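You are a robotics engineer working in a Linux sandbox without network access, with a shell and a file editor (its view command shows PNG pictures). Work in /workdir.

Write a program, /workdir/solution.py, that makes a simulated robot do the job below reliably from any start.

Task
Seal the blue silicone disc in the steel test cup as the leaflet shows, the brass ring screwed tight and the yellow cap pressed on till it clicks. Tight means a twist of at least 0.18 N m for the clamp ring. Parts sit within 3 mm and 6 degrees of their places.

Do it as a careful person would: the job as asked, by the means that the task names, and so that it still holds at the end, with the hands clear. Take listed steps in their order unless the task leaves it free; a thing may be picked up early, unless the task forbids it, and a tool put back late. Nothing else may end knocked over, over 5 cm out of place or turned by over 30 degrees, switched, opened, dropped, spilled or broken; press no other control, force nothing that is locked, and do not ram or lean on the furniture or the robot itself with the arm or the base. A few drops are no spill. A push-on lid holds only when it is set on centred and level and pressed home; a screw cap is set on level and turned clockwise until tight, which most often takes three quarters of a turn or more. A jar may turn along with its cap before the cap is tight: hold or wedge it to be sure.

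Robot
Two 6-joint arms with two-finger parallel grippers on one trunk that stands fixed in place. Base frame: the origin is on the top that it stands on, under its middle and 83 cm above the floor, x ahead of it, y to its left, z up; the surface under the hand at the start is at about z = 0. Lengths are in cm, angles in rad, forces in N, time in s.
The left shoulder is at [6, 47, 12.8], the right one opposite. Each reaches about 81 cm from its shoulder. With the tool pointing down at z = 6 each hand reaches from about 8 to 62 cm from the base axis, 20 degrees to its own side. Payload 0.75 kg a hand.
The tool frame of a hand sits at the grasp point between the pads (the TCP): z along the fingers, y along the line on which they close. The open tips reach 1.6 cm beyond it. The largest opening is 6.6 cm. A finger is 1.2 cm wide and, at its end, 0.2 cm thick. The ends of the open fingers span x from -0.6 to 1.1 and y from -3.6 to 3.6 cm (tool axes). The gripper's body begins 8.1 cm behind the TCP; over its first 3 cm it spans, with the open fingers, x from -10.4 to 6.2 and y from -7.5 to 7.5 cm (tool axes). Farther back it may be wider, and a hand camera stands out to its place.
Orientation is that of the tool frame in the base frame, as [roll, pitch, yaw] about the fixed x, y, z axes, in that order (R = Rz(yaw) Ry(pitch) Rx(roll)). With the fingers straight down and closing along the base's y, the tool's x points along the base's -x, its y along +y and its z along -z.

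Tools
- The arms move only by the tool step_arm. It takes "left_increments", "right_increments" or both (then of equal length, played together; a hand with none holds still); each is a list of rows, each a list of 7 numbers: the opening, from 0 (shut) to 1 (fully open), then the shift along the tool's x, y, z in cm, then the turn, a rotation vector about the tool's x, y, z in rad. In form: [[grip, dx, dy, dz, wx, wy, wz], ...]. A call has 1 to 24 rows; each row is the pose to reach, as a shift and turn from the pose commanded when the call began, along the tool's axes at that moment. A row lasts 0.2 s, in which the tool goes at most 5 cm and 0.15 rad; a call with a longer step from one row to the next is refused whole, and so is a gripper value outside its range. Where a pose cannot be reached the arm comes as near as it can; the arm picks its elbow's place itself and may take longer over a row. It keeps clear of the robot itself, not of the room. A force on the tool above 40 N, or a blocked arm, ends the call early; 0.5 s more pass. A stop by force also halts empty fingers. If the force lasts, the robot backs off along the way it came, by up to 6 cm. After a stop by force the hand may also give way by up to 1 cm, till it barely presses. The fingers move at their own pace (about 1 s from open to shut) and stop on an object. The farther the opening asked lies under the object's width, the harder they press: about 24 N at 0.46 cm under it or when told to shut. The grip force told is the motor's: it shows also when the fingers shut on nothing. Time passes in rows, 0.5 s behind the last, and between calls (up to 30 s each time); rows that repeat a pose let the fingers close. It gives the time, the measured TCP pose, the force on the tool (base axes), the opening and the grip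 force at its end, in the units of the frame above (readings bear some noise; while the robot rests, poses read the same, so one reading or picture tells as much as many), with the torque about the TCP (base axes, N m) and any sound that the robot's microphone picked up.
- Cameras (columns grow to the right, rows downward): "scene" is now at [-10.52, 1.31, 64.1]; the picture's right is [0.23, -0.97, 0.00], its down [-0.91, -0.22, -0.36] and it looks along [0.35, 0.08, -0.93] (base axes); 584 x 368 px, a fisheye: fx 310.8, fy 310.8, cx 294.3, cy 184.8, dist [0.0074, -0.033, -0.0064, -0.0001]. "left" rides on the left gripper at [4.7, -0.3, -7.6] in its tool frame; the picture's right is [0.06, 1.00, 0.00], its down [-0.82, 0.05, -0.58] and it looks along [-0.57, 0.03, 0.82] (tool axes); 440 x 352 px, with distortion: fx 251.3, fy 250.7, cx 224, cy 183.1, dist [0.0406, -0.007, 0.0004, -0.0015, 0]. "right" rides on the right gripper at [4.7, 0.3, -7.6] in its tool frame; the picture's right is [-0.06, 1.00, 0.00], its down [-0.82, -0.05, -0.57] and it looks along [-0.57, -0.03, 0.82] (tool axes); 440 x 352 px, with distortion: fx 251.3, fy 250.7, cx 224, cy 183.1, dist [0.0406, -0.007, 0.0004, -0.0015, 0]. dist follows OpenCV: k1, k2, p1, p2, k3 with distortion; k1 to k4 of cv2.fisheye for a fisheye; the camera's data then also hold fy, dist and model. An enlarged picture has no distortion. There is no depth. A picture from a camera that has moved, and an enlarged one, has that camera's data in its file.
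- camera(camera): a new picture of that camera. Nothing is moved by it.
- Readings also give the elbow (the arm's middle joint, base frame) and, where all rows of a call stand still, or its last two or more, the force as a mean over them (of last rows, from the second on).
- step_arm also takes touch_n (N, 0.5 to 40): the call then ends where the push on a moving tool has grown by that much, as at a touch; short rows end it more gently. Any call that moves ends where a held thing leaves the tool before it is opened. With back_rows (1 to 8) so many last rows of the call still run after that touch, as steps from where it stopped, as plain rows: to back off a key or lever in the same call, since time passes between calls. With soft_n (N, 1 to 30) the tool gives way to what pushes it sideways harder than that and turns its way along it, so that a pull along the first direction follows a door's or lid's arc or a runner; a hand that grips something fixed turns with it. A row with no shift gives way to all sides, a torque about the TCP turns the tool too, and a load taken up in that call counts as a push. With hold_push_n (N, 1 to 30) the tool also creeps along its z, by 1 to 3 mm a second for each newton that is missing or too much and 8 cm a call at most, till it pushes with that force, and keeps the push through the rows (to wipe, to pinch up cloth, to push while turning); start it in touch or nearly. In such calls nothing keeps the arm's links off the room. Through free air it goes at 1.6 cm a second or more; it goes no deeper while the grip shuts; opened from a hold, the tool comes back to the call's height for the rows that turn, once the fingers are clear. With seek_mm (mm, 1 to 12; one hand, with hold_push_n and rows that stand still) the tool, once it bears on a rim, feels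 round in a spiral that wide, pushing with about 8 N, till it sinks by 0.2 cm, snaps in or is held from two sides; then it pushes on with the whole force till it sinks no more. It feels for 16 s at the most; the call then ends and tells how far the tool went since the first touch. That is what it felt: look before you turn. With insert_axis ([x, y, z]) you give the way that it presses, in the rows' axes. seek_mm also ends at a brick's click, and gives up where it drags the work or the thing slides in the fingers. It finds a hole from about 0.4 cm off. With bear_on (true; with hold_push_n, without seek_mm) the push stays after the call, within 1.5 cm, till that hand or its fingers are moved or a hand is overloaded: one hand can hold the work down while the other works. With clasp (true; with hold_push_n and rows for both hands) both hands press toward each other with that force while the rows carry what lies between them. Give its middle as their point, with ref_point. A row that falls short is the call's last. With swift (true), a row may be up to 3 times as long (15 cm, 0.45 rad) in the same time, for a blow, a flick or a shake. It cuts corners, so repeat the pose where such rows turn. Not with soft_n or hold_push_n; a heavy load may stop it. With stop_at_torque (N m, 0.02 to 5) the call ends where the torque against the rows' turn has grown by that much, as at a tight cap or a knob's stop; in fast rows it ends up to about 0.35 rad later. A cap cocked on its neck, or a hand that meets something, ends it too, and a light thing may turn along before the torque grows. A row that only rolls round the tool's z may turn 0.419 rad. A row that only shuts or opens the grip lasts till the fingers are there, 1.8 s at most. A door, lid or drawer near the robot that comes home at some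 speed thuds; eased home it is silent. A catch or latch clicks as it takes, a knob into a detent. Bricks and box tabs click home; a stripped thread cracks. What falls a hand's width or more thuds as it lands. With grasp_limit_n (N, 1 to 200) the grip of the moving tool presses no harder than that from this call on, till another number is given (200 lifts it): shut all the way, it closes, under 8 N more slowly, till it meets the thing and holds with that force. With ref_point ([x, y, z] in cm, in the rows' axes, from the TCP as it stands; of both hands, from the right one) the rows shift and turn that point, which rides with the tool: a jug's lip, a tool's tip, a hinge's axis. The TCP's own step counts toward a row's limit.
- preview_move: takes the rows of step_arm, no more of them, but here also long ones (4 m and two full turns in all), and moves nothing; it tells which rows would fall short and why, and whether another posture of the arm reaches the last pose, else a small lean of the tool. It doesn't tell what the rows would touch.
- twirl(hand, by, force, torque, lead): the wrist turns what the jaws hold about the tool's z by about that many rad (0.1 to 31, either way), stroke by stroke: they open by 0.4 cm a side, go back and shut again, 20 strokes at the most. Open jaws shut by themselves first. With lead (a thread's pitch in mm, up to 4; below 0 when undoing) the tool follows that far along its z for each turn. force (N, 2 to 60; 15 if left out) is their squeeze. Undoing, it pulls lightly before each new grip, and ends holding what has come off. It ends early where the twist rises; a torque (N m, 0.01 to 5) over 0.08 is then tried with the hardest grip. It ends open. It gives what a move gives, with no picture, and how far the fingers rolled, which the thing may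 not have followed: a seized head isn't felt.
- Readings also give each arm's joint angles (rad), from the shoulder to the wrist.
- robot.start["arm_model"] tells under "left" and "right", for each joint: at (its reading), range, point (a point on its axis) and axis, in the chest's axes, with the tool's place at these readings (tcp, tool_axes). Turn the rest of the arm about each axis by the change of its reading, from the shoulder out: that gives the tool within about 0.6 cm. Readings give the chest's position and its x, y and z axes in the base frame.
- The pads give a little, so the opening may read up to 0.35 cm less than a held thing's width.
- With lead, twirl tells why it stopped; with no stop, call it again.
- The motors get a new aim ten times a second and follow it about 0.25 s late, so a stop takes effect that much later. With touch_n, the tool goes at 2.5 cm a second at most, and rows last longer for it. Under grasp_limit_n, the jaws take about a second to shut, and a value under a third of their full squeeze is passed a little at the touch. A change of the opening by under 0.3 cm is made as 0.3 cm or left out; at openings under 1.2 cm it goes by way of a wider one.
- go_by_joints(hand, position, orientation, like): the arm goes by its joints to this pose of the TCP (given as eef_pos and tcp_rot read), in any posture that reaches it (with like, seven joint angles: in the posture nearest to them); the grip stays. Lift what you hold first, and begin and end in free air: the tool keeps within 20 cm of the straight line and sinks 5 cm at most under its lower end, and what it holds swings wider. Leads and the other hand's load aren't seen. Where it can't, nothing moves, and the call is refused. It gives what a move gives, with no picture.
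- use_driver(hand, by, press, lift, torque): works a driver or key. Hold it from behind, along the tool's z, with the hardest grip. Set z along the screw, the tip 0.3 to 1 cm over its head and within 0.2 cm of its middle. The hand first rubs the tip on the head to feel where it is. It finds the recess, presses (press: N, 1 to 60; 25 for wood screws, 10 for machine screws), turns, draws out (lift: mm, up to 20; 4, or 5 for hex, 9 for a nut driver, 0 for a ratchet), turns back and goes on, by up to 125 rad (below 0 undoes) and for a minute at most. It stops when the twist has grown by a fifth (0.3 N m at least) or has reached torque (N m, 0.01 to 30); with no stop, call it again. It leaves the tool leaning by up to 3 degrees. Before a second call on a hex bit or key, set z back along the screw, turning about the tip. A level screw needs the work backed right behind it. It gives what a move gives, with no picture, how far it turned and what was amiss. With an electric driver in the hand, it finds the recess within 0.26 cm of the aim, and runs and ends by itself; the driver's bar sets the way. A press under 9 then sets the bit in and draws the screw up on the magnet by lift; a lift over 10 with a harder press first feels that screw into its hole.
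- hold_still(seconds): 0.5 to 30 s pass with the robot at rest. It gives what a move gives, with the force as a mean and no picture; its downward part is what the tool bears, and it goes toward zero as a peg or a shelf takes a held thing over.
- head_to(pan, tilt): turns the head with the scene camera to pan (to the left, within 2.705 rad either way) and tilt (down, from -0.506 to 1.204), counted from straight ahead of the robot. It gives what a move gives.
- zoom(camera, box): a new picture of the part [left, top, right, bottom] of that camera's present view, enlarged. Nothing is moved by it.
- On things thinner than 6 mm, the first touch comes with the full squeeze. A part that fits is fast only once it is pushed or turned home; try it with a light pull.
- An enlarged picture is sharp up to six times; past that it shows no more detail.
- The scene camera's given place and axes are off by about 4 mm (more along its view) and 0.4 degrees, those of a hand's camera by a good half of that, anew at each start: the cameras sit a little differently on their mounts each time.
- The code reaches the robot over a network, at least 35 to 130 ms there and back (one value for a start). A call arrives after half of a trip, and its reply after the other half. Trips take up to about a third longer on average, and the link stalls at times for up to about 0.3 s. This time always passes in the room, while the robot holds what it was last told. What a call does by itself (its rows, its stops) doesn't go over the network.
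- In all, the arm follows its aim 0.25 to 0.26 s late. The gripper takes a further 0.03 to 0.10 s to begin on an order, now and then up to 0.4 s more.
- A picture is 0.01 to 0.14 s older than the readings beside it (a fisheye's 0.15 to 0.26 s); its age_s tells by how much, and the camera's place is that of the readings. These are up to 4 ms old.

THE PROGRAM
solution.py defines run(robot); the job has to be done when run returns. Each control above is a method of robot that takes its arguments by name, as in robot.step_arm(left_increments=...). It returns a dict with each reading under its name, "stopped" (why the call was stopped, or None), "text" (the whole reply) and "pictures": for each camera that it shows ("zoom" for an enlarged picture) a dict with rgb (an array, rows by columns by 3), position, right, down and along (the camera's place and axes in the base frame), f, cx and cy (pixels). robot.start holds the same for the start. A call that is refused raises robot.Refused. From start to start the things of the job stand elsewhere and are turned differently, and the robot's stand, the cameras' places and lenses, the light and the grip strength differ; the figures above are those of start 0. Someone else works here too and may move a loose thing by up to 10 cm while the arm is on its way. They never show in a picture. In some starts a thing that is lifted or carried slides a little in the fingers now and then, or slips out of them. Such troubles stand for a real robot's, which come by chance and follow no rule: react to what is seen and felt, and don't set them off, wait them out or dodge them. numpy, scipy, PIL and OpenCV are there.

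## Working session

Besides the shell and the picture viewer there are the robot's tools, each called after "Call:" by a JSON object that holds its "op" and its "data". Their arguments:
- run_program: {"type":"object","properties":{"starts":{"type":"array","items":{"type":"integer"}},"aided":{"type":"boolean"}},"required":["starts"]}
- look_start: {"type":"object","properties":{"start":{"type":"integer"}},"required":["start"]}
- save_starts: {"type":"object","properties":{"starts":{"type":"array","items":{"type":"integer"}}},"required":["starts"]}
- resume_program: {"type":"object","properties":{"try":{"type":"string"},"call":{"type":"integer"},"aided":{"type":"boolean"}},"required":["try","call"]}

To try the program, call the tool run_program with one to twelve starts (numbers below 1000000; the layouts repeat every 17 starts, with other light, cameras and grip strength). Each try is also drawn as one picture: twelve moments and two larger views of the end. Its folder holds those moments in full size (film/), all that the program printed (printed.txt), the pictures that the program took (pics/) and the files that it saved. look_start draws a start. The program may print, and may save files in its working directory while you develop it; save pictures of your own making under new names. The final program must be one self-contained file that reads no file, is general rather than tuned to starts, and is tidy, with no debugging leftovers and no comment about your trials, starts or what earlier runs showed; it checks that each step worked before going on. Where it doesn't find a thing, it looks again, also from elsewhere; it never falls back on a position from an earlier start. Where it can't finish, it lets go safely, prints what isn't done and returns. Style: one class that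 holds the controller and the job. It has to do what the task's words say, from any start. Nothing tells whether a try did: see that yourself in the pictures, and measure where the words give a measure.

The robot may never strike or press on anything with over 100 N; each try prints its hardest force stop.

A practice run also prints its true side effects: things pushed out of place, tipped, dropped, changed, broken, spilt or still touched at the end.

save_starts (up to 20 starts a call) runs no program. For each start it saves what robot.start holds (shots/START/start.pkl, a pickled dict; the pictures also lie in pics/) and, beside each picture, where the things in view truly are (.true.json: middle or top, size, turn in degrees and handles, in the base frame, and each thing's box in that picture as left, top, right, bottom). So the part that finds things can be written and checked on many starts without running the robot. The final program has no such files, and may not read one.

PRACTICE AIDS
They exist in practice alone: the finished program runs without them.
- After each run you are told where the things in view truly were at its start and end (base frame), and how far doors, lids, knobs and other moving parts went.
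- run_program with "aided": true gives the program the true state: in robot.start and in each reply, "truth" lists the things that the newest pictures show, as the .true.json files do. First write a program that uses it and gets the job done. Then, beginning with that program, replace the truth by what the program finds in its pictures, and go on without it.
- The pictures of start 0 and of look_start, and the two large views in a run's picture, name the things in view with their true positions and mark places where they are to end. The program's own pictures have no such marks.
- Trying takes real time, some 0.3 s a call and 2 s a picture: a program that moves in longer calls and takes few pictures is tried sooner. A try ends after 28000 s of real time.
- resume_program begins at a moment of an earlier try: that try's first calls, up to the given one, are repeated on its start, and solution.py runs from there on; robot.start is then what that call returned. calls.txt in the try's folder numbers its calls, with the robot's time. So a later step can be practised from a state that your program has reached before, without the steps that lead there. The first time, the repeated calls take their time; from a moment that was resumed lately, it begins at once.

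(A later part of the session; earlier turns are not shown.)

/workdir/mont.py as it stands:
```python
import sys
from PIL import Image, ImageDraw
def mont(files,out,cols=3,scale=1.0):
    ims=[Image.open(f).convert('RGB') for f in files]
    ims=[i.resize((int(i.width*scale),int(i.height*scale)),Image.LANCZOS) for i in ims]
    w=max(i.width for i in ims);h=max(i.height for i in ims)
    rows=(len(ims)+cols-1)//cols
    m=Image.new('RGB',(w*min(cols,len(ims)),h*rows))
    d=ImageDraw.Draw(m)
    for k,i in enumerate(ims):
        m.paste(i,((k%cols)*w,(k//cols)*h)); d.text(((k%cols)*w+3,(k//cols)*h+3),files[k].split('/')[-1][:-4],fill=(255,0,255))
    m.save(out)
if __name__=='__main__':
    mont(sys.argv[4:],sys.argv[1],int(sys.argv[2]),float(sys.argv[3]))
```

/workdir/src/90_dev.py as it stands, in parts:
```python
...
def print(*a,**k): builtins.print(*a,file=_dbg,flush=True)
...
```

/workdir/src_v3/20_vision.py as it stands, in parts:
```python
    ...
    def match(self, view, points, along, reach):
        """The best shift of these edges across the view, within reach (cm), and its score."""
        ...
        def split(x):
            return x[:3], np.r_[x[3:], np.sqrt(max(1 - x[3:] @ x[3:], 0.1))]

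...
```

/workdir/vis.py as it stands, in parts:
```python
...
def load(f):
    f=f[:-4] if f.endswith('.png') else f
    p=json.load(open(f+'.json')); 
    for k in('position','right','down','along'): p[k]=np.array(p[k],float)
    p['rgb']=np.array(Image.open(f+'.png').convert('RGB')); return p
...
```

```bash
cd /workdir; cat src/25_search.py; cat src/30_skills.py
```

```text
    # ------------------------------------------------------- finding things

    def see(self, name, centre, normal, spreads, edges=None):
        """Look for a part near a place through the working hand's camera."""
        view = self.look(self.hand)
        if self.held is None and self.mount[self.hand].quality < 0.95:
            self.calibrate(self.hand, view)
        self.hide_fingers(self.hand, view)
        return view, self.identify(view, name, centre, normal, spreads, edges)

    def identify(self, view, name, centre, normal, spreads, edges=None):
        if edges is None:
            edges = self.seat_model()[1] if name == "cup" else EDGES[name]
        fit = self.locate(view, edges, centre, normal, spreads)
        fit.found = fit.quality > 0.45 and self.looks_like(view, name, fit)
        return fit

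    def search(self, name, centre, normal, spreads, wider):
        """Look for a part near a place, and farther round it if it doesn't show well there."""
        view, fit = self.see(name, centre, normal, spreads)
        if not fit.found or fit.quality < 0.6:
            fit = max(fit, self.identify(view, name, centre, normal, wider), key=lambda f: (f.found, f.quality))
        return view, fit

    def see_held(self, spreads=(0.1, 0.1, 0.04)):
        """Measure anew how the part sits in the fingers."""
        place, rot = self.tool(self.hand)
        view, fit = self.search(self.held.name, place + rot @ self.held.centre, rot @ self.held.normal,
                                spreads, (0.3, 0.2, 0.15))
        centre = rot.T @ (fit.centre - place)
        gone = self.state[self.hand + "_opening"] < 0.5 * self.held.width
        if np.linalg.norm(centre - self.held.centre) > 0.2 and self.state[self.hand + "_finger_force"] < 0.15:
            gone |= self.feel("finger_force") < 0.15
        if gone or not (fit.found or fit.quality > 0.7) or centre[2] > TIP[2] + 0.05:
            name, self.held = self.held.name, None
            raise RuntimeError(f"the {name} is not in the fingers")
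        self.held.centre, self.held.normal = centre, rot.T @ fit.normal
        return view, fit

    def seat_model(self):
        """What the next part goes on: its name, the edges that show, and the height of its top."""
        if "clamp ring" in self.stack:
            return "clamp ring", EDGES["clamp ring"], PARTS["cup"].height + FITTED[len(self.stack) - 1]
        edges = EDGES["cup"]
        if "slip ring" in self.stack:
            edges = [edges[0], (2.1, 0.08, 1), (1.585, 0.08, -1)] + edges[3:]
        return "cup", edges, PARTS["cup"].height

    def survey(self, effort):
        """Picture the table with the arms out of the way; with more effort, from other places too."""
        if self.held and effort:
            self.put_back()
        for hand in HANDS:
            self.park(hand)
        self.call("head_to", pan=(0.0, 0.4, -0.4)[effort % 3], tilt=1.2)
        scene = self.call("camera", camera="scene")["pictures"]["scene"]
        targets = [(20, 16), (20, -17)] + [(8, 0), (34, 0), (28, -28), (28, 28)] * (effort > 0)
        self.tiles, self.spent = [], []
        for x, y in targets:
            ray = np.array([scene[k] for k in ("right", "down", "along")]) @ np.subtract([x, y, 2], scene["position"])
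            middle = scene["f"] * np.arctan2(np.hypot(*ray[:2]), ray[2]) * unit(ray[:2]) + [scene["cx"], scene["cy"]]
            half = 0.335 * scene["f"]
            middle = np.clip(middle, half, np.array(scene["rgb"].shape[1::-1]) - half)
            self.tiles.append(self.enlarge("scene", [*(middle - half), *(middle + half)]))
        for hand, side in HANDS.items() if effort > 1 else ():
            self.move(hand, [15, 18 * side, 20], DOWN)
            view = self.enlarge(hand, [0, 0, *self.robot.start["pictures"][hand]["rgb"].shape[1::-1]])
            self.anchor(hand, view)
            self.hide_fingers(hand, view)
            view.place = view.place - self.offset[hand]
            self.tiles.append(view)
            self.park(hand)

    def find(self, name, edges, height, least):
        """The top of a part in the scene, looking again where the pictures at hand don't show it."""
        for effort in range(4):
            if effort or not self.tiles:
                self.survey(effort)
            taken = self.spent + ([] if self.cup is None else [self.cup])
            found = [(score, centre) for view in self.tiles for score, centre in self.scan(view, name, edges, height)
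                     if score > least - 0.07 * effort and all(np.hypot(*(centre - t)[:2]) > 3.2 for t in taken)]
            if found:
                return max(found, key=lambda candidate: candidate[0])[1]
        raise RuntimeError(f"the {name} is nowhere to be seen")

    def find_seat(self):
        name, edges, height = self.seat_model()
        if self.cup is None:
            if name == "cup":
                edges = [edges[0], edges[-1], (2.7, -4.3, 1)]
            self.cup = self.find(name, edges, height, 0.72 if name == "cup" else 0.55)
        return np.r_[self.cup[:2], height]

    def find_part(self, name):
        return self.find(name, EDGES[name], PARTS[name].lies, 0.55 if name == "clamp ring" else 0.84)

    def see_seat(self, guess, spreads, edges=None, least=0.65):
        """Find what the next part goes on, past what the fingers hold; a glimpse (least) only confirms it."""
        name = self.seat_model()[0]
        if self.held:
            view, held = self.see_held()
            self.hide_part(view, self.held.name, held.centre, held.normal)
            fit = self.identify(view, name, guess, UP, spreads)
            if fit.seen < 0.15 or fit.quality < 0.65:
                fit.centre = guess
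            fit.found = fit.quality > least or least < 0.5 and fit.seen < 0.12
        else:
            view, fit = self.see(name, guess, UP, spreads, edges)
        if not fit.found or fit.normal[2] < np.cos(0.17):
            self.cup = self.seat = None
            raise RuntimeError(f"the {name} is not where it was seen")
        self.seat = fit.centre
        return view, fit

    def free_spot(self, cup):
        """A bare place on the table where both hands can work on the cup."""
        x, y = np.meshgrid(np.arange(8.0, 36.0, 0.2), np.arange(-15.0, 15.0, 0.2), indexing="ij")
        ground = np.dstack([x, y, 0 * x + 0.4])
        busy = np.zeros(x.shape, bool)
        for view in self.tiles[:2]:
            view = SimpleNamespace(**{**vars(view), "free": view.free.copy()})
            self.hide_part(view, "cup", cup, UP, margin=15)
            edges = np.linalg.norm(cv2.blur(view.field, (3, 3)), axis=2) * view.free
            edges[[0, -1]] = edges[:, [0, -1]] = 0
            busy |= sample(edges, project(view, ground)) > 0.6
        room = 0.2 * cv2.distanceTransform(np.uint8(~busy), cv2.DIST_L2, 5)
        stretch = np.hypot(x - SHOULDER[0], np.abs(y) + SHOULDER[1])
        score = np.minimum(room, 4.2) * 3 + np.minimum(room, 7.0) * 0.5 - 0.1 * stretch
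        score -= np.maximum(stretch - 53.0, 0) + 2 * np.maximum(TRUNK_ROOM + 1.5 - x, 0)
        best = np.unravel_index(score.argmax(), score.shape)
        if room[best] < 3.2:
            raise RuntimeError("there is no free place for the cup")
        return np.array([x[best], y[best], cup[2]])

    # ---------------------------------------------------------------- skills

    def tip(self):
        place, rot = self.tool(self.hand)
        return place + rot @ TIP

    def go(self, tip, rot=None, pace=3.0):
        """Take the working hand's fingertips to a place, with the tool's true axes as given."""
        if rot is None:
            rot = self.tool(self.hand)[1]
        self.move(self.hand, tip - rot @ TIP, self.lean[self.hand].T @ rot, pace)

    def rise(self):
        """Go straight up till the fingers and their load clear everything; returns that height."""
        high = self.offset[self.hand][2] + self.seat_model()[2] + 2.0
        if self.held:
            part = PARTS[self.held.name]
            high += max(part.height - part.depth, 0.0)
        if self.tip()[2] < high - 0.6:
            self.go(np.r_[self.tip()[:2], high], pace=1.5)
        return high

    def travel(self, tip, rot=DOWN):
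        high = self.rise()
        self.go(np.r_[tip[:2], max(high, tip[2])], rot, pace=2.2 if self.held else 3.5)
        if tip[2] < high - 0.3:
            self.go(tip, rot, pace=1.5)

    def carry(self, tip, rot):
        """Bring the part over the cup, keeping it low till it is beside it."""
        away = (self.tip() - self.seat)[:2]
        if np.hypot(*away) > 10.0:
            part = PARTS[self.held.name]
            low = self.offset[self.hand][2] + CARRY_HEIGHT + max(part.height - part.depth, 0.0)
            self.go(np.r_[self.tip()[:2], low], rot, pace=1.5)
            self.go(np.r_[self.seat[:2] + 7.5 * unit(away), low], rot, pace=2.5)
        if self.tip()[2] < tip[2] - 0.5:
            self.go(np.r_[self.tip()[:2], tip[2]], pace=1.5)
        self.go(tip, rot, pace=2.2)

    def park(self, hand):
        """Take a hand out of the scene camera's way; one that holds a part stays low."""
        place = np.array([22.0, 35.0 * HANDS[hand], 25.0])
        if hand == self.hand and self.held:
            self.travel(np.r_[self.held.home[0][:2], self.rise()], self.upright())
        elif np.linalg.norm(self.pose(hand)[0] - place) > 3.0:
            if hand == self.hand:
                self.rise()
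            self.move(hand, place, DOWN, 4.0)

    def settle(self, tip, sideways, upward, tries=8):
        """Nudge the fingertips till the readings put them at a place; returns False where they meet a top first."""
        band = self.band[self.hand].copy()
        for _ in range(tries):
            miss = tip - self.tip()
            aside = np.hypot(*miss[:2])
            if aside < sideways and abs(miss[2]) < upward:
                break
            self.nudge(self.hand, miss, wrist=aside < 0.3 and abs(miss[2]) < upward)
            if self.state[self.hand + "_force"][2] > 6.0:
                self.band[self.hand] = band
                self.press(self.hand, 0.0, rows=2)
                return False
        return True

    def jaws(self, opening, force=200.0, rows=1):
        grips = [float(np.clip(opening / STROKE, 0, 1))] * rows
        return self.send(self.hand, [self.aim[self.hand]] * rows, grips, grasp_limit_n=force)[self.hand + "_opening"]

    def feel(self, reading, count=3):
        """The mean of a reading of the working hand while it stands still."""
        return np.mean([self.send(self.hand, [self.aim[self.hand]])[f"{self.hand}_{reading}"]
                        for _ in range(count)], axis=0)

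    def use(self, hand):
        """Make this the working hand, with the other one out of its way."""
        if hand != self.hand:
            self.park(self.hand)
            self.hand, self.seat = hand, None

    def visit_seat(self):
        """Find the cup with the working hand, and level that hand by it if it is empty."""
        guess = self.find_seat()
        centre = guess + self.offset[self.hand]
        if self.held:
            self.travel(centre + [0.5, 2.5 * HANDS[self.hand], 4.5], self.upright())
            self.see_seat(centre, (0.7, 0.3, 0.008))
            return
        self.grip[self.hand] = 1.0
        rot = self.grasp_axes(guess, UP)
        spreads, clear_views = (0.9, 0.5, 0.05), 0
        for above in (4.5, 2.5, 3.0, 2.5):
            self.travel(centre + above * UP, rot)
            view, fit = self.see_seat(centre, spreads)
            self.level(self.hand, view, fit)
            centre = fit.centre
            clear_views = clear_views + 1 if fit.quality > 0.72 else 0
            if clear_views == 2:
                break
            spreads = (0.3, 0.2, 0.015) if clear_views else (0.5, 0.3, 0.05)
        self.seat, self.offset[self.hand] = centre, centre - guess

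    def grasp_axes(self, centre, normal):
        """The tool's axes for taking a part: square to it, closing level, clear of the cup and the trunk."""
        def cost(rot):
            body = centre + np.array([[6.8, 0, 0], [-9.8, 0, 0], [0, 7.5, 0], [0, -7.5, 0]]) @ rot.T
            crowding = np.maximum(6.5 - np.hypot(*body.T[:2]), 0).max()
            if self.seat is not None and np.hypot(*(self.seat - centre)[:2]) > 3.0:
                fingers = centre + np.outer([-5.0, -3.0, 3.0, 5.0], rot[:, 1])
                crowding += np.maximum(5.5 - np.hypot(*(fingers - self.seat).T[:2]), 0).max()
            return crowding + 10.0 * abs(rot[2, 1]) + 0.5 * np.arccos(np.clip(rot[1, 1], -1, 1))

        return min((tilt_to(normal) @ turn(np.radians(yaw) * UP) @ DOWN for yaw in range(-90, 91, 10)), key=cost)

    def approach(self, name, guess, hover):
        """Hover over a part; returns its fit and the tool's axes for taking it."""
        self.grip[self.hand] = min((PARTS[name].width + 1.2) / STROKE, 1.0)
        rot = self.grasp_axes(guess, UP)
        (self.travel if hover > 3.0 else self.go)(guess + hover * UP, rot)
        leaning = name in ("clamp ring", "cap")
        fit = self.search(name, guess, UP, (0.7, 0.5, 0.1 if leaning else 0.015), (1.2, 0.8, 0.18))[1]
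        leaning |= fit.normal[2] < np.cos(0.06)
        for above in (1.6, 0.8) if leaning else (0.8,):
            if not fit.found:
                break
            normal = fit.normal if fit.normal[2] < np.cos(0.06) else UP
            rot = self.grasp_axes(fit.centre, normal)
            self.go(fit.centre + above * normal, rot, pace=1.5)
            fit = self.search(name, fit.centre, fit.normal, (0.25, 0.15, 0.03 if leaning else 0.015), (0.4, 0.3, 0.1))[1]
        if not fit.found:
            raise RuntimeError(f"the {name} is not where it was seen")
        return fit, rot

    def straddle(self, name, fit, rot):
        """Bring the open fingers round a part, by what the hand's camera sees; returns whether they got down."""
        offset = rot[:, 2] * PARTS[name].depth
        allowed = np.array([0.15, 0.08, 0.08]) * (1.0 if PARTS[name].height < 1.0 else 1.5)
        self.go(fit.centre + offset, rot, pace=0.7)
        for _ in range(4):
            if not self.settle(fit.centre + offset, allowed[1], 0.75 * allowed[2]):
                return False
            seen = self.see(name, fit.centre, -rot[:, 2], (0.15, 0.1, 0.015))[1]
            if not seen.found:
                raise RuntimeError(f"the {name} is not between the fingers")
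            fit.centre, fit.normal = seen.centre, seen.normal
            if (np.abs(rot.T @ (fit.centre + offset - self.tip())) < allowed).all():
                break
        return True

    def pinch(self, part):
        """Close on a soft part with a feather grip; returns whether it is light yet sure.

        The jaws move in whole millimetres from where they rest. Opened from a squeeze and closed by as much
        again, they press in only as far as their pads had given, which is about a seventh of that squeeze.
        """
        reached, opening = part.width, part.width - 0.1
        for attempt in range(12):
            self.jaws(max(reached, opening) + 0.4)
            reached = self.jaws(opening, rows=2)
            force = self.state[self.hand + "_finger_force"]
            if force < 1.4 * part.force and 0.4 * part.force < self.feel("finger_force") < part.force:
                return True
            chatters = force > 18.0
            opening = reached + (0.1 * (-1) ** attempt if chatters else -0.1 * (force < part.force))
        return False

    def take_raised(self, name, fit, rot):
        """Close on a part that the fingertips can reach down beside; returns the width that is held, if any."""
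        part = PARTS[name]
        for _ in range(3):
            if not self.straddle(name, fit, rot) and part.height < 0.5:
                return None
            if name != "gasket":
                self.jaws(0.0, part.force, rows=8)
                return part.width
            if self.pinch(part):
                return part.width
            self.jaws(part.width + 1.1, rows=2)
            rot = rot @ turn(0.13 * UP)
        raise RuntimeError("the gasket can't be held lightly enough")

    def take_flat(self, name, fit, rot, side):
        """Close on a thin part that lies on a bare top, a gasket by its wall; returns the width that is held."""
        width, aside = (0.5, 1.85 * side) if name == "gasket" else (PARTS[name].width, 0.0)
        self.go(fit.centre + rot @ [0.0, aside, -0.8], rot, pace=0.7)
        self.jaws(width + 1.1)
        self.go(fit.centre + rot @ [0.0, aside, -0.3], rot, pace=0.7)
        self.settle(fit.centre + rot @ [0.0, aside, -0.3], 0.1, 0.1)
        self.go(fit.centre + rot @ [0.0, aside, PARTS[name].height + 0.1], rot, pace=0.3)
        self.jaws(0.0, 8.0, rows=8)
        return width

    def pick(self, name, guess):
        """Take a part and lift it a little, to see whether it stays in the fingers."""
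        part = PARTS[name]
        for attempt in range(4):
            fit, rot = self.approach(name, guess, 4.0 if attempt == 0 else 2.5)
            flat = part.height < 0.5 and fit.centre[2] - self.offset[self.hand][2] < part.lies - 0.55
            width = None if flat else self.take_raised(name, fit, rot)
            width = width or self.take_flat(name, fit, rot, (-1) ** attempt)
            place, rot = self.tool(self.hand)
            before = rot.T @ (fit.centre - place) * [1, width < part.width, 1]
            self.held = SimpleNamespace(name=name, centre=before, normal=rot.T @ fit.normal, width=width,
                                        home=(self.tip(), rot))
            self.go(self.tip() - 0.5 * rot[:, 2], rot, pace=0.5)
            try:
                self.see_held((0.1, 0.2, 0.03))
                slid = self.held.centre[2] - before[2]
                if slid < 0.5 * part.depth and self.feel("finger_force") > 0.25:
                    return
                if part.height > 0.5:
                    self.go(self.tip() + max(0.5 - slid, 0.0) * rot[:, 2], rot, pace=0.5)
            except RuntimeError:
                pass
            self.held, guess = None, fit.centre
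            self.jaws(width + 1.1, rows=2)
            self.go(self.tip() - 1.5 * rot[:, 2], rot, pace=1.0)
        raise RuntimeError(f"the {name} doesn't stay in the fingers")

    def upright(self):
        """The tool's axes that hold the part level."""
        normal = DOWN @ self.held.normal
        return DOWN if normal[2] > np.cos(0.045) else tilt_to(normal).T @ DOWN

    def align(self, gap, allowed):
        """Hold the part over its seat, with its underside, or else the fingertips, this far above it."""
        part = PARTS[self.held.name]
        rot = self.upright()

        def goal(gap):
            top = rot @ (self.held.centre - TIP)
            return self.seat + np.r_[-top[:2], max(gap, 0.15) if part.height < 1 else gap + part.height - top[2]]

        covering = self.held.name in ("clamp ring", "cap")
        self.carry(goal(2.2) + [0.6, 0.0, 0.0] if covering else goal(1.3), rot)
        self.see_seat(self.seat, (0.45, 0.15, 0.008))
        rot = self.upright()
        self.go(goal(gap + 0.4), rot, pace=0.8)
        for attempt in range(8):
            self.settle(goal(gap), 0.8 * allowed, 0.12)
            self.see_seat(self.seat, (0.15, 0.06, 0.008), least=0.25)
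            miss = goal(gap) - self.tip()
            place, axes = self.tool(self.hand)
            miss[:2] = (self.seat - place - axes @ self.held.centre)[:2]
            if np.hypot(*miss[:2]) < allowed * (1 + 0.1 * attempt) and abs(miss[2]) < 0.15:
                return
            rot = axes
        raise RuntimeError(f"the {self.held.name} can't be centred")

    def set_down(self, way):
        """Lower the part by this much, bear on it lightly and let it go."""
        self.go(self.tip() - way * UP, pace=0.4)
        self.press(self.hand, 3.0)
        self.press(self.hand, 0.0, rows=2)
        self.let_go(1.2)

    def let_go(self, margin=0.7):
        self.jaws(self.held.width + margin, rows=3)
        self.held = None
```

```bash
cd /workdir; cat src/40_job.py; cat src/90_dev.py; cat drop.py; cat mk.sh; cat ed.py
```

```text
    # --------------------------------------------------------------- the job

    def set_cup(self):
        """Find the cup, and move it if it stands where the hands can't both work on it."""
        cup = self.find_seat()
        if cup[0] > TRUNK_ROOM and np.hypot(cup[0] - SHOULDER[0], abs(cup[1]) + SHOULDER[1]) < self.reach:
            return
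        if self.held:
            self.put_back()
            self.survey(0)
        spot = self.free_spot(cup)
        self.use("left" if cup[1] > 0 else "right")
        try:
            self.visit_seat()
            self.pick(self.seat_model()[0], self.seat)
            spot += self.offset[self.hand]
            self.travel(spot + (self.tip()[2] - self.seat[2] + 2.5) * UP)
            self.see_held()
            rot = self.upright()
            self.go(spot - rot @ (self.held.centre - TIP) - 0.3 * UP, rot, pace=0.6)
        except RuntimeError:
            if self.held:
                self.put_back()
            raise
        finally:
            self.cup, self.seat, self.tiles = None, None, []
        self.let_go(1.2)
        self.find_seat()

    def fetch(self, name):
        place = self.find_part(name)
        self.use("left" if place[1] > 0 else "right")
        if self.seat is None:
            self.visit_seat()
        self.spent.append(place)
        self.pick(name, place + self.offset[self.hand])
        self.lifted = True

    def put_back(self):
        """Set what the fingers hold down where it was taken from."""
        tip, rot = self.held.home
        self.travel(tip + 1.5 * UP, rot)
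        self.go(tip, rot, pace=0.5)
        self.let_go(1.1)

    def inspect(self, name):
        """Look at the cup: the fit of this part in or on it, and whether it lies square in its place."""
        height = FITTED[len(self.stack)] + PARTS["cup"].height - self.seat_model()[2]
        self.grip[self.hand] = 1.0
        self.travel(self.seat + (2.2 + max(height, 0.0)) * UP)
        if name in ("clamp ring", "cap"):
            part = self.see(name, self.seat + (height + 0.3) * UP, UP, (0.5, 0.3, 0.08))[1]
            part.seated = part.found and part.normal[2] > np.cos(0.06) and part.centre[2] < self.seat[2] + height + 0.9
            return part
        view, _ = self.see_seat(self.seat, (0.3, 0.1, 0.01), EDGES["cup"][:1] + EDGES["cup"][3:])
        place, whole = self.seat + height * UP, view.free
        rim = self.colour(view, SimpleNamespace(centre=self.seat, normal=UP), 2.31)
        if height < 0:
            self.hide_all_but_mouth(view, self.seat)
        part = self.identify(view, name, place, UP, (0.05, 0.08, 0.03), HOLE if name == "gasket" else None)
        miss = part.centre - place
        part.seated = part.found and np.hypot(*miss[:2]) < 0.25 and abs(miss[2]) < 0.3 and part.normal[2] > np.cos(0.09)
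        if name == "gasket":
            part.seated &= self.colour(view, part, 1.85).value < 0.55 * rim.value
        if part.seated:
            return part
        view.free = whole
        part = self.identify(view, name, self.seat + 0.2 * UP, UP, (0.6, 0.4, 0.15))
        part.seated = False
        return part

    def coax(self, name, fit):
        """Push a part that has lodged on the cup's rim to the middle, by closing the fingers round it."""
        way = (fit.centre - self.seat)[:2] * 1.0 - fit.normal[:2]
        rot = turn(-np.arctan(way[0] / way[1]) * UP) @ DOWN
        self.go(self.seat + 1.5 * UP, rot)
        self.go(self.seat + 0.15 * UP, rot, pace=0.5)
        self.settle(self.seat + 0.15 * UP, 0.06, 0.08)
        self.jaws(PARTS[name].width, 3.0, rows=6)
        self.jaws(STROKE, rows=2)

    def drop_in(self, name):
        if self.held:
            self.align(-0.7 if PARTS[name].height > 1 else 0.25, 0.07)
            self.let_go()
        for _ in range(3):
            fit = self.inspect(name)
            if fit.seated:
                return
            if not fit.found:
                break
            self.coax(name, fit)
        raise RuntimeError(f"the {name} doesn't lie in its place")

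    def take_ring(self, centre):
        """Wind the wrist back over the clamp ring and take it by its collar; returns its fit."""
        self.go(centre + 0.2 * UP, pace=0.6)
        self.roll(self.hand, -2.9)
        fit = self.see("clamp ring", centre, UP, (0.3, 0.15, 0.02))[1]
        if not fit.found:
            raise RuntimeError("the clamp ring is not on the cup")
        rot = self.tool(self.hand)[1]
        rot = tilt_to(-rot[:, 2]).T @ rot
        goal = fit.centre + rot @ [0.45, 0.0, 0.6]
        self.go(goal, rot, pace=0.5)
        self.settle(goal, 0.1, 0.15)
        self.jaws(0.0)
        return fit

    def leave_ring(self):
        """Let go of the clamp ring; returns where its top is."""
        self.press(self.hand, 0.0, rows=2)
        self.jaws(5.8)
        self.held = None
        place, rot = self.tool(self.hand)
        self.go(self.tip() + 1.0 * UP, pace=0.6)
        return place + rot[:, 2] * (TIP[2] - 0.8)

    def is_tight(self, running):
        """Bear down so that the table holds the cup, turn on a little and read the twist beyond the running one."""
        twists = []
        for force in (17.0, 22.0, 24.0):
            self.press(self.hand, force)
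            self.roll(self.hand, min(self.joints(self.hand)[5] + 0.14, 3.04), 0.05)
            twists.append(self.state[self.hand + "_wrist_torque"][2] - running)
            if len(twists) > 1 and max(twists) > TIGHT + 0.1:
                break
        return max(twists) > TIGHT + 0.05

    def screw_on(self, name):
        if self.held:
            self.align(0.4, 0.07)
            self.set_down(0.85)
        fit = self.inspect(name)
        if not fit.seated:
            raise RuntimeError("the clamp ring doesn't sit level on the cup")
        self.grip[self.hand] = 5.8 / STROKE
        self.take_ring(fit.centre)
        running = []
        for _ in range(12):
            self.press(self.hand, 12.0)
            reply = self.roll(self.hand, 2.6, 0.25, stop_at_torque=0.12)
            twist = self.feel("wrist_torque")[2]
            if not reply["stopped"] and twist < min(running, default=0.15) + 0.1:
                running.append(twist)
            elif self.is_tight(min(running, default=0.15)):
                break
            self.take_ring(self.leave_ring())
        else:
            self.leave_ring()
            raise RuntimeError("the clamp ring doesn't come tight")
        top = self.leave_ring()
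        self.go(top + 2.2 * UP, pace=1.0)
        self.go(top + 2.2 * UP, DOWN)
        fit = self.see(name, top, UP, (0.3, 0.15, 0.015))[1]
        if not fit.found or fit.normal[2] < np.cos(0.06) or fit.centre[2] - self.seat[2] > FITTED[5] + 0.35:
            raise RuntimeError("the clamp ring is not level and down on the cup")
        self.seat, self.cup = fit.centre, fit.centre - self.offset[self.hand]

    def press_on(self, name):
        if self.held:
            self.align(0.3, 0.08)
            self.heard = ""
            self.set_down(0.7)
        fit = self.inspect(name)
        if not fit.seated:
            raise RuntimeError("the cap doesn't sit level on the ring")
        self.jaws(1.5)
        self.go(fit.centre + 0.4 * UP, DOWN, pace=0.8)
        self.settle(fit.centre + 0.4 * UP, 0.1, 0.15)
        self.go(fit.centre - 0.1 * UP, DOWN, pace=0.3)
        for force in (8.0, 13.0, 18.0, 22.0, 25.0, 28.0, 31.0):
            if self.clicked() or self.press(self.hand, force)["stopped"]:
                break
        self.press(self.hand, 0.0, rows=2)
        self.go(fit.centre + 1.0 * UP, pace=0.8)
        if not self.inspect(name).seated or not self.clicked():
            raise RuntimeError("the cap doesn't click home")

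    def clicked(self):
        return "snap" in self.heard or "click" in self.heard

    def try_part(self, name):
        """Find out where the cup and the part are, and go on from there till the part is fitted."""
        if self.held:
            self.see_held()
        if self.cup is None:
            self.set_cup()
        if self.lifted and self.seat is None:
            self.visit_seat()
        if not self.held and not (self.lifted and self.inspect(name).found):
            self.fetch(name)
        {"clamp ring": self.screw_on, "cap": self.press_on}.get(name, self.drop_in)(name)

    def fit_part(self, name):
        self.lifted = False
        for tries_left in reversed(range(10)):
            try:
                self.try_part(name)
                self.stack.append(name)
                return
            except RuntimeError:
                if not tries_left:
                    raise
                self.tiles = []
                if self.held is None:
                    self.jaws(STROKE)

    def run(self):
        try:
            for name in ORDER:
                self.fit_part(name)
        except (RuntimeError, self.robot.Refused) as reason:
            print(f"Not fitted: {', '.join(ORDER[len(self.stack):])} ({reason}).")
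        try:
            if self.held:
                self.put_back()
            for hand in HANDS:
                self.park(hand)
        except (RuntimeError, self.robot.Refused) as reason:
            print(f"The hands are not parked ({reason}).")

import pickle,builtins,base64
RESUME=None
_dbg=open('dbg.txt','w')
def print(*a,**k): builtins.print(*a,file=_dbg,flush=True)
np.set_printoptions(suppress=True,precision=2,linewidth=200)
class Dev(Job):
    def __init__(s,robot):
        s.log=[]; s.n=0; s.truth={}
        s.states={}; s.idents=[]
        if RESUME:
            s.__dict__.update(pickle.loads(base64.b64decode(RESUME))); s.robot=robot; s.tiles=[]
            if 'left_eef_pos' in robot.start: s.state=robot.start
        else: super().__init__(robot)
        s.note(robot.start,'start',{})
    def note(s,r,name,kw):
        for t in r.get('truth',[]) or []: s.truth[t['name']]=t
        s.log.append(dict(n=s.n,name=name,kw=kw,cmd=dict(s.aim),r={k:v for k,v in r.items() if k!='pictures'},pics={c:{k:v for k,v in p.items() if k!='rgb'} for c,p in r.get('pictures',{}).items()}))
    def call(s,name,**kw):
        s.states[s.n]=pickle.dumps({k:({a:b for a,b in v.items() if a!='pictures'} if k=='state' else v) for k,v in s.__dict__.items() if k not in('robot','log','states','truth','idents','tiles')})
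        r=super().call(name,**kw); s.n+=1; s.note(r,name,kw)
        if r.get('stopped'): print(s.n,'STOPPED',r['stopped'])
        return r
    def save(s):
        pickle.dump(s.log,open('log.pkl','wb')); pickle.dump(s.states,open('states.pkl','wb')); pickle.dump(s.idents,open('idents.pkl','wb'))
    def tr(s,*names):
        T=next(e['r']['truth'] for e in s.log[::-1] if e['r'].get('truth')) if any(e['r'].get('truth') for e in s.log) else []
        return [(t['name'],t['centre'],t.get('yaw'),t.get('tilt')) for t in T if any(n in t['name'] for n in names)]
    def identify(s,view,name,centre,normal,spreads,edges=None):
        fit=super().identify(view,name,centre,normal,spreads,edges); p,R=s.tool(s.hand)
        print(s.n,f'{s.state["time"]:.0f}s',name,'OK' if fit.found else 'NO','q%.2f s%.2f'%(fit.quality,fit.seen),'tool',R.T@(fit.centre-p)-TIP,'tilt',np.degrees(fit.normal[:2]).round(1),'at',fit.centre,'d',fit.centre-centre)
        s.idents.append(dict(n=s.n,name=name,centre=centre,normal=normal,spreads=spreads,edges=edges,fit=fit,place=view.place,axes=view.axes,free=np.packbits(view.free),hand=s.hand))
        im=np.clip(view.rgb,0,255).astype(np.uint8); im[view.free==0]=im[view.free==0]*0.8+[0,30,0]
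        P,_=s.rims(edges or EDGES[name],view,fit.centre,fit.normal,48)
        for u,w in project(view,fit.centre+P@tilt_to(fit.normal).T): cv2.circle(im,(int(round(u)),int(round(w))),0,(255,0,0),-1)
        cv2.imwrite(f'v{s.n:03d}_{name[:4]}.jpg',im[...,::-1],[1,90])
        return fit
    def find(s,name,*a):
        c=super().find(name,*a); print(s.n,'FIND',name,c); return c
    def free_spot(s,*a):
        c=super().free_spot(*a); print(s.n,'SPOT',c); return c
    def feel(s,reading,count=3):
        v=super().feel(reading,count)
        if 'finger' in reading: print(s.n,' feel %.2f'%v)
        return v
    def jaws(s,o,f=200.,rows=1):
        r=super().jaws(o,f,rows)
        if o<4.3 and not getattr(s,'quiet',0): print(s.n,' jaws',round(o,3),f,'->',s.state[s.hand+'_opening'],s.state[s.hand+'_finger_force'])
        return r
    def settle(s,*a,**k):
        r=super().settle(*a,**k)
        if not r: print(s.n,'BLOCKED')
        return r
    def try_part(s,name):
        try: super().try_part(name)
        except RuntimeError as e: print('SETBACK',str(e)[:70],'@%d'%s.n); raise
    def inspect(s,name):
        f=super().inspect(name); print('INSPECT',bool(f.seated),name,bool(f.found),f.centre-s.seat); return f
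    def is_tight(s,running):
        s.running=running; r=super().is_tight(running); s.running=None; return r
    def roll(s,h,a,step=.4,**k):
        q=s.joints(h)[5]; r=super().roll(h,a,step,**k); t=s.state[h+'_wrist_torque'][2]
        if step==.05: print('CONFIRM %.2f'%(t-s.running),s.running,s.state[h+'_force'])
        if step==.25: print('STROKE %.1f %.2f'%(s.joints(h)[5]-q,t),s.state[h+'_force'])
        return r
    def press(s,h,f,rows=4,**k):
        r=super().press(h,f,rows,**k)
        if len(s.stack)==6 and f>3: print('PRESS',f,s.state[h+'_force'],s.heard)
        return r
    def fit_part(s,name):
        print(s.n,'=====',name); super().fit_part(name); print('TRUTH',s.tr('cup',name[:4]))
def run(robot):
    j=Dev(robot)
    try: main(j)
    finally: j.save()
def main(j): j.run()
class Dropper(Dev):
    """opens the jaws once per part somewhere on the way to the cup"""
    def __init__(s,robot):
        super().__init__(robot); s.rng=np.random.default_rng(int(abs(robot.start['left_eef_pos'][0])*1000)+SEED); s.dropped=set(); s.armed=False
    def carry(s,tip,rot):
        k=len(s.stack)
        if k in WHICH and k not in s.dropped:
            s.dropped.add(k); s.armed=True; s.togo=s.rng.uniform(0.03,1.0)*(np.hypot(*(s.tip()-tip)[:2])+4)
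        try: super().carry(tip,rot)
        finally: s.armed=False
    def send(s,hand,poses,grips=None,**o):
        if s.armed and hand==s.hand:
            p=s.aim[hand][0]
            for i,(q,_) in enumerate(poses):
                s.togo-=np.linalg.norm(q-p); p=q
                if s.togo<0:
                    s.armed=False; g=s.grip[hand]; poses=poses[:i+2]; wide=min((s.held.width+.5)/STROKE,1)
                    r=super().send(hand,poses,[g]*i+[wide]*(len(poses)-i)); super().send(hand,[s.aim[hand]]*2,[wide]*2)
                    if s.held.width<1 or s.held.name=='gasket' : super().send(hand,[s.aim[hand]]*2,[g]*2)
                    print('DROP',s.held.name,'at',s.tip(),'@%d'%s.n); raise RuntimeError('forced drop')
        return super().send(hand,poses,grips,**o)
    def survey(s,effort):
        super().survey(effort); print('SURVEY',effort,[(a[-6:],b,d) for a,b,c,d in s.tr(ORDER[len(s.stack)][:4])])
def run(robot):
    j=Dropper(robot)
    try: j.run()
    finally: j.save()
SEED=0; WHICH=range(7)
#!/bin/bash
# mk.sh exp.py [runs/DIR call] : development build (with the controller's state of that moment for resume_program)
cd /workdir; cat src/[0-8]*.py src/90_dev.py $1 > solution.py
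if [ -n "$2" ]; then python3 - "$2" "$3" <<'P'
import sys,pickle,base64
s=open('solution.py').read(); b=pickle.load(open(sys.argv[1]+'/states.pkl','rb'))[int(sys.argv[2])]
open('solution.py','w').write(s.replace('RESUME=None','RESUME=%r'%base64.b64encode(b)))
P
fi
python3 -m py_compile solution.py
import glob
def sub(a,b,n=1):
    hit=[f for f in sorted(glob.glob('/workdir/src/*.py')) if a in open(f).read()]
    assert len(hit)==1,(hit,a[:80]); s=open(hit[0]).read(); assert n!=1 or s.count(a)==1,('many',a[:80]); open(hit[0],'w').write(s.replace(a,b))
def method(name,text):
    """replace a whole method of Job"""
    import re
    for f in sorted(glob.glob('/workdir/src/[0-8]*.py')):
        s=open(f).read(); m=re.search(r'(    @staticmethod\n)?    def %s\(.*?(?=\n    (def |@|# ---)|\Z)'%name,s,re.S)
        if m:
            t=text.strip('\n')+'\n' if text else ''
            s=s[:m.start()]+t+s[m.end()+(0 if text else 1):]
            if m.end()==len(m.string) and not f.endswith('40_job.py'): s=s.rstrip('\n')+'\n\n'
            open(f,'w').write(s); return
    raise KeyError(name)
```

```bash
cd /workdir; cat > fl.py <<'E'
import sys,glob,pickle,re,numpy as np
from scipy.spatial.transform import Rotation as Ro
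from types import SimpleNamespace
np.set_printoptions(suppress=True,precision=2)
for d in sorted(glob.glob('runs/%s_*'%sys.argv[1])):
    L=open(d+'/dbg.txt').read().split('\n'); S=pickle.load(open(d+'/states.pkl','rb'))
    last=None; blocked=False
    for i,l in enumerate(L):
        m=re.match(r'(\d+) \d+s (.*) OK .* at \[(.*?)\]',l)
        if m: last=(m[2],np.array(m[3].split(),float)); blocked=False
        if 'BLOCKED' in l: blocked=True
        m=re.match(r'(\d+)  jaws 0.0 (\S+) -> (\S+) (\S+)',l)
        if m and (blocked or (float(m[2])==8 and last[0]!='cap')):
            s=pickle.loads(S[int(m[1])-1]); h=s['hand']; st=s['state']
            R=s['lean'][h]@Ro.from_euler('xyz',st[h+'_tcp_rot']).as_matrix(); tip=np.array(st[h+'_eef_pos'])+R@[.6,0,1.6]
            print(d[-7:],m[1],last[0],'B' if blocked else '-','z%.2f'%(last[1][2]-s['offset'][h][2]),'reached %.2f'%((tip-last[1])@R[:,2]),'F',st[h+'_force'][2],'->',m[3],m[4],'|',L[i+1][:60].split('s ',1)[-1])
E
python3 fl.py 054
```

```text
start51 267 disc - z0.97 reached 0.10 F 5.1 -> 4.05 8.9 | disc OK q0.91 s0.79 tool [-0.03  0.   -0.1 ] tilt [
start51 335 gasket - z1.01 reached 0.10 F 2.4 -> 0.54 5.7 | gasket OK q0.75 s0.65 tool [-0.04 -1.8  -0.09] tilt
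start52 399 disc - z0.20 reached 0.09 F 3.8 -> 4.1 6.2 | disc OK q0.97 s0.78 tool [-0.01  0.01 -0.11] tilt [
start53 304 disc - z0.15 reached 0.14 F 0.4 -> 4.12 6.6 | disc OK q0.79 s0.79 tool [-0.1   0.02 -0.19] tilt [
start53 366 gasket - z0.09 reached 0.13 F -0.8 -> 0.53 10.7 | gasket OK q0.86 s0.64 tool [-0.04 -1.78 -0.1 ] tilt
start53 433 gasket - z0.07 reached 0.12 F -0.9 -> 0.53 6.9 | gasket OK q0.82 s0.63 tool [-0.07 -1.77 -0.08] tilt
start55 179 gasket B z0.84 reached -0.67 F 16.0 -> 0.0 2.7 | gasket NO q0.12 s0.70 tool [ 0.35 -1.8   0.18] tilt
start55 193 gasket - z0.83 reached 0.10 F 1.2 -> 0.53 8.3 | gasket OK q0.80 s0.66 tool [-0.04  1.83 -0.11] tilt
start55 256 disc - z0.96 reached 0.18 F 1.4 -> 3.96 8.1 | disc NO q0.32 s0.76 tool [-0.02  0.18 -0.38] tilt [
start55 292 disc - z0.83 reached 0.19 F 0.5 -> 4.08 5.9 | disc NO q0.12 s0.79 tool [-0.   -0.19 -0.36] tilt [
start57 328 disc - z1.00 reached 0.09 F 2.5 -> 4.12 6.1 | disc OK q0.95 s0.79 tool [ 0.02  0.01 -0.1 ] tilt [
start57 496 gasket - z0.96 reached 0.04 F 0.9 -> 0.53 7.3 | gasket OK q0.73 s0.64 tool [-0.01 -1.78 -0.08] tilt
start57 570 slip ring B z0.67 reached -0.11 F 5.8 -> 0.0 25.7 | slip ring OK q0.98 s0.66 tool [ 0.47 -0.14  0.22] t
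start57 582 slip ring B z0.66 reached -0.14 F 3.4 -> 0.0 0.2 | slip ring OK q0.96 s0.62 tool [ 0.08 -0.34  0.39] t
start57 597 slip ring B z0.67 reached -0.12 F 5.8 -> 0.0 0.1 | slip ring OK q0.96 s0.64 tool [ 0.22 -0.1   0.47] 
start57 612 slip ring B z0.68 reached -0.10 F 3.9 -> 0.0 14.5 | slip ring OK q0.96 s0.63 tool [ 0.24 -0.21  0.33] 
start57 633 slip ring B z0.66 reached -0.11 F 4.6 -> 0.0 0.0 | slip ring OK q0.96 s0.64 tool [ 0.29 -0.12  0.32] 
start57 648 slip ring B z0.65 reached -0.15 F 2.1 -> 0.0 22.2 | slip ring OK q0.94 s0.60 tool [-0.08  0.05  0.52] 
start57 660 slip ring B z0.66 reached -0.15 F 2.8 -> 0.08 0.1 | slip ring OK q0.96 s0.64 tool [ 0.32 -0.11  0.41] 
start57 675 slip ring B z0.66 reached -0.14 F -0.3 -> 0.0 4.3 | slip ring OK q0.95 s0.66 tool [ 0.32 -0.17  0.62] 
start57 696 slip ring B z0.66 reached -0.14 F 1.3 -> 0.0 6.3 | slip ring OK q0.96 s0.65 tool [0.32 0.1  0.38] til
start57 708 slip ring B z0.67 reached -0.14 F 0.9 -> 0.0 4.1 | slip ring OK q0.95 s0.65 tool [ 0.31 -0.11  0.46] 
start57 720 slip ring B z0.68 reached -0.12 F 3.3 -> 0.0 0.2 | slip ring OK q0.94 s0.64 tool [0.24 0.03 0.46] til
start57 735 slip ring B z0.67 reached -0.12 F 5.0 -> 0.0 13.4 | slip ring OK q0.91 s0.63 tool [0.11 0.02 0.62] til
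start57 756 slip ring B z0.69 reached -0.10 F 4.5 -> 0.0 0.0 | slip ring OK q0.66 s0.64 tool [ 0.39 -0.32  0.21] 
start57 771 slip ring B z0.68 reached -0.10 F 0.4 -> 0.0 25.0 | slip ring OK q0.91 s0.65 tool [0.35 0.07 0.35] til
start57 783 slip ring B z0.69 reached -0.12 F 2.2 -> 0.0 5.9 | slip ring OK q0.88 s0.62 tool [ 0.03 -0.07  0.59] 
start57 795 slip ring B z0.66 reached -0.12 F 2.5 -> 0.0 25.3 | slip ring OK q0.92 s0.65 tool [ 0.26 -0.06  0.59] 
start58 188 disc B z0.92 reached -0.72 F 18.4 -> 0.0 2.2 | disc NO q0.10 s0.66 tool [ 0.4  -0.01  0.71] tilt [
start58 206 disc B z0.88 reached -0.77 F 17.4 -> 0.0 12.0 | disc NO q0.17 s0.62 tool [ 0.19 -0.04  0.62] tilt [
start58 237 disc B z0.90 reached -0.76 F 11.9 -> 0.0 5.7 | disc OK q0.77 s0.59 tool [ 0.06 -0.12  0.39] tilt [
start58 252 disc B z0.91 reached -0.73 F 14.7 -> 0.0 19.8 | disc NO q0.08 s0.67 tool [ 0.5  -0.01  0.64] tilt [
start58 267 disc - z0.85 reached -0.01 F 1.8 -> 4.06 7.3 | disc OK q0.86 s0.80 tool [ 0.2   0.02 -0.07] tilt [
```

```bash
cd /workdir; d=runs/054_start55; grep -n -A6 -E "^(256|292)  jaws" $d/dbg.txt | cut -c1-150; ls $d/v25* $d/v26* $d/v29* $d/v28*; python3 mont.py /tmp/m.png 3 0.8 $(ls $d/v24[5-9]*disc.jpg $d/v25*disc.jpg $d/v28[5-9]*disc.jpg $d/v29*disc.jpg | head -6)
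```

```text
134:256  jaws 0.0 8.0 -> 3.96 8.1
135-258 334s disc NO q0.32 s0.76 tool [-0.02  0.18 -0.38] tilt [  5.8 -14.6] at [24.76 12.2   1.57] d [ 0.22 -0.08  0.18]
136-258 334s disc OK q1.00 s0.73 tool [-0.28  0.01 -0.47] tilt [ -4.1 -25.4] at [24.7  11.88  1.58] d [ 0.16 -0.4   0.19]
137-261  feel 8.07
138-262 STOPPED stopped in row 8 (left hand): the held thing left the tool; the commanded pose is now the measured one
139-SETBACK stopped in row 8 (left hand): the held thing left the tool; the comman @262
140-263 340s disc NO q0.09 s0.57 tool [-0.29  0.   -0.47] tilt [ -3.8 -26.1] at [24.77 11.87  6.09] d [-0.01 -0.01 -0.01]
--
154:292  jaws 0.0 8.0 -> 4.08 5.9
155-294 397s disc NO q0.12 s0.79 tool [-0.   -0.19 -0.36] tilt [  6.4 -14.7] at [25.65 12.09  1.53] d [-0.11 -0.25  0.12]
156-294 397s disc OK q0.97 s0.78 tool [-0.43  0.01 -0.23] tilt [  4.3 -13.4] at [25.96 11.8   1.29] d [ 0.2  -0.54 -0.12]
157-297  feel 5.80
158-300 407s disc OK q0.89 s0.77 tool [-0.42  0.   -0.25] tilt [-1.8 -0.9] at [24.81  4.44  6.08] d [-0.01 -0.    0.01]
159-300 407s cup OK q0.96 s0.58 tool [-0.27  0.15  1.23] tilt [ 0. -0.] at [24.66  4.59  4.6 ] d [ 0.   -0.03 -0.02]
160-305 413s disc OK q0.95 s0.77 tool [-0.42  0.   -0.24] tilt [-1.4 -1. ] at [24.61  4.57  5.15] d [-0.  0. -0.]
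runs/054_start55/v250_disc.jpg
runs/054_start55/v258_disc.jpg
runs/054_start55/v263_disc.jpg
runs/054_start55/v281_disc.jpg
runs/054_start55/v283_disc.jpg
runs/054_start55/v294_disc.jpgls: cannot access 'runs/054_start55/v28[5-9]*disc.jpg': No such file or directory
```

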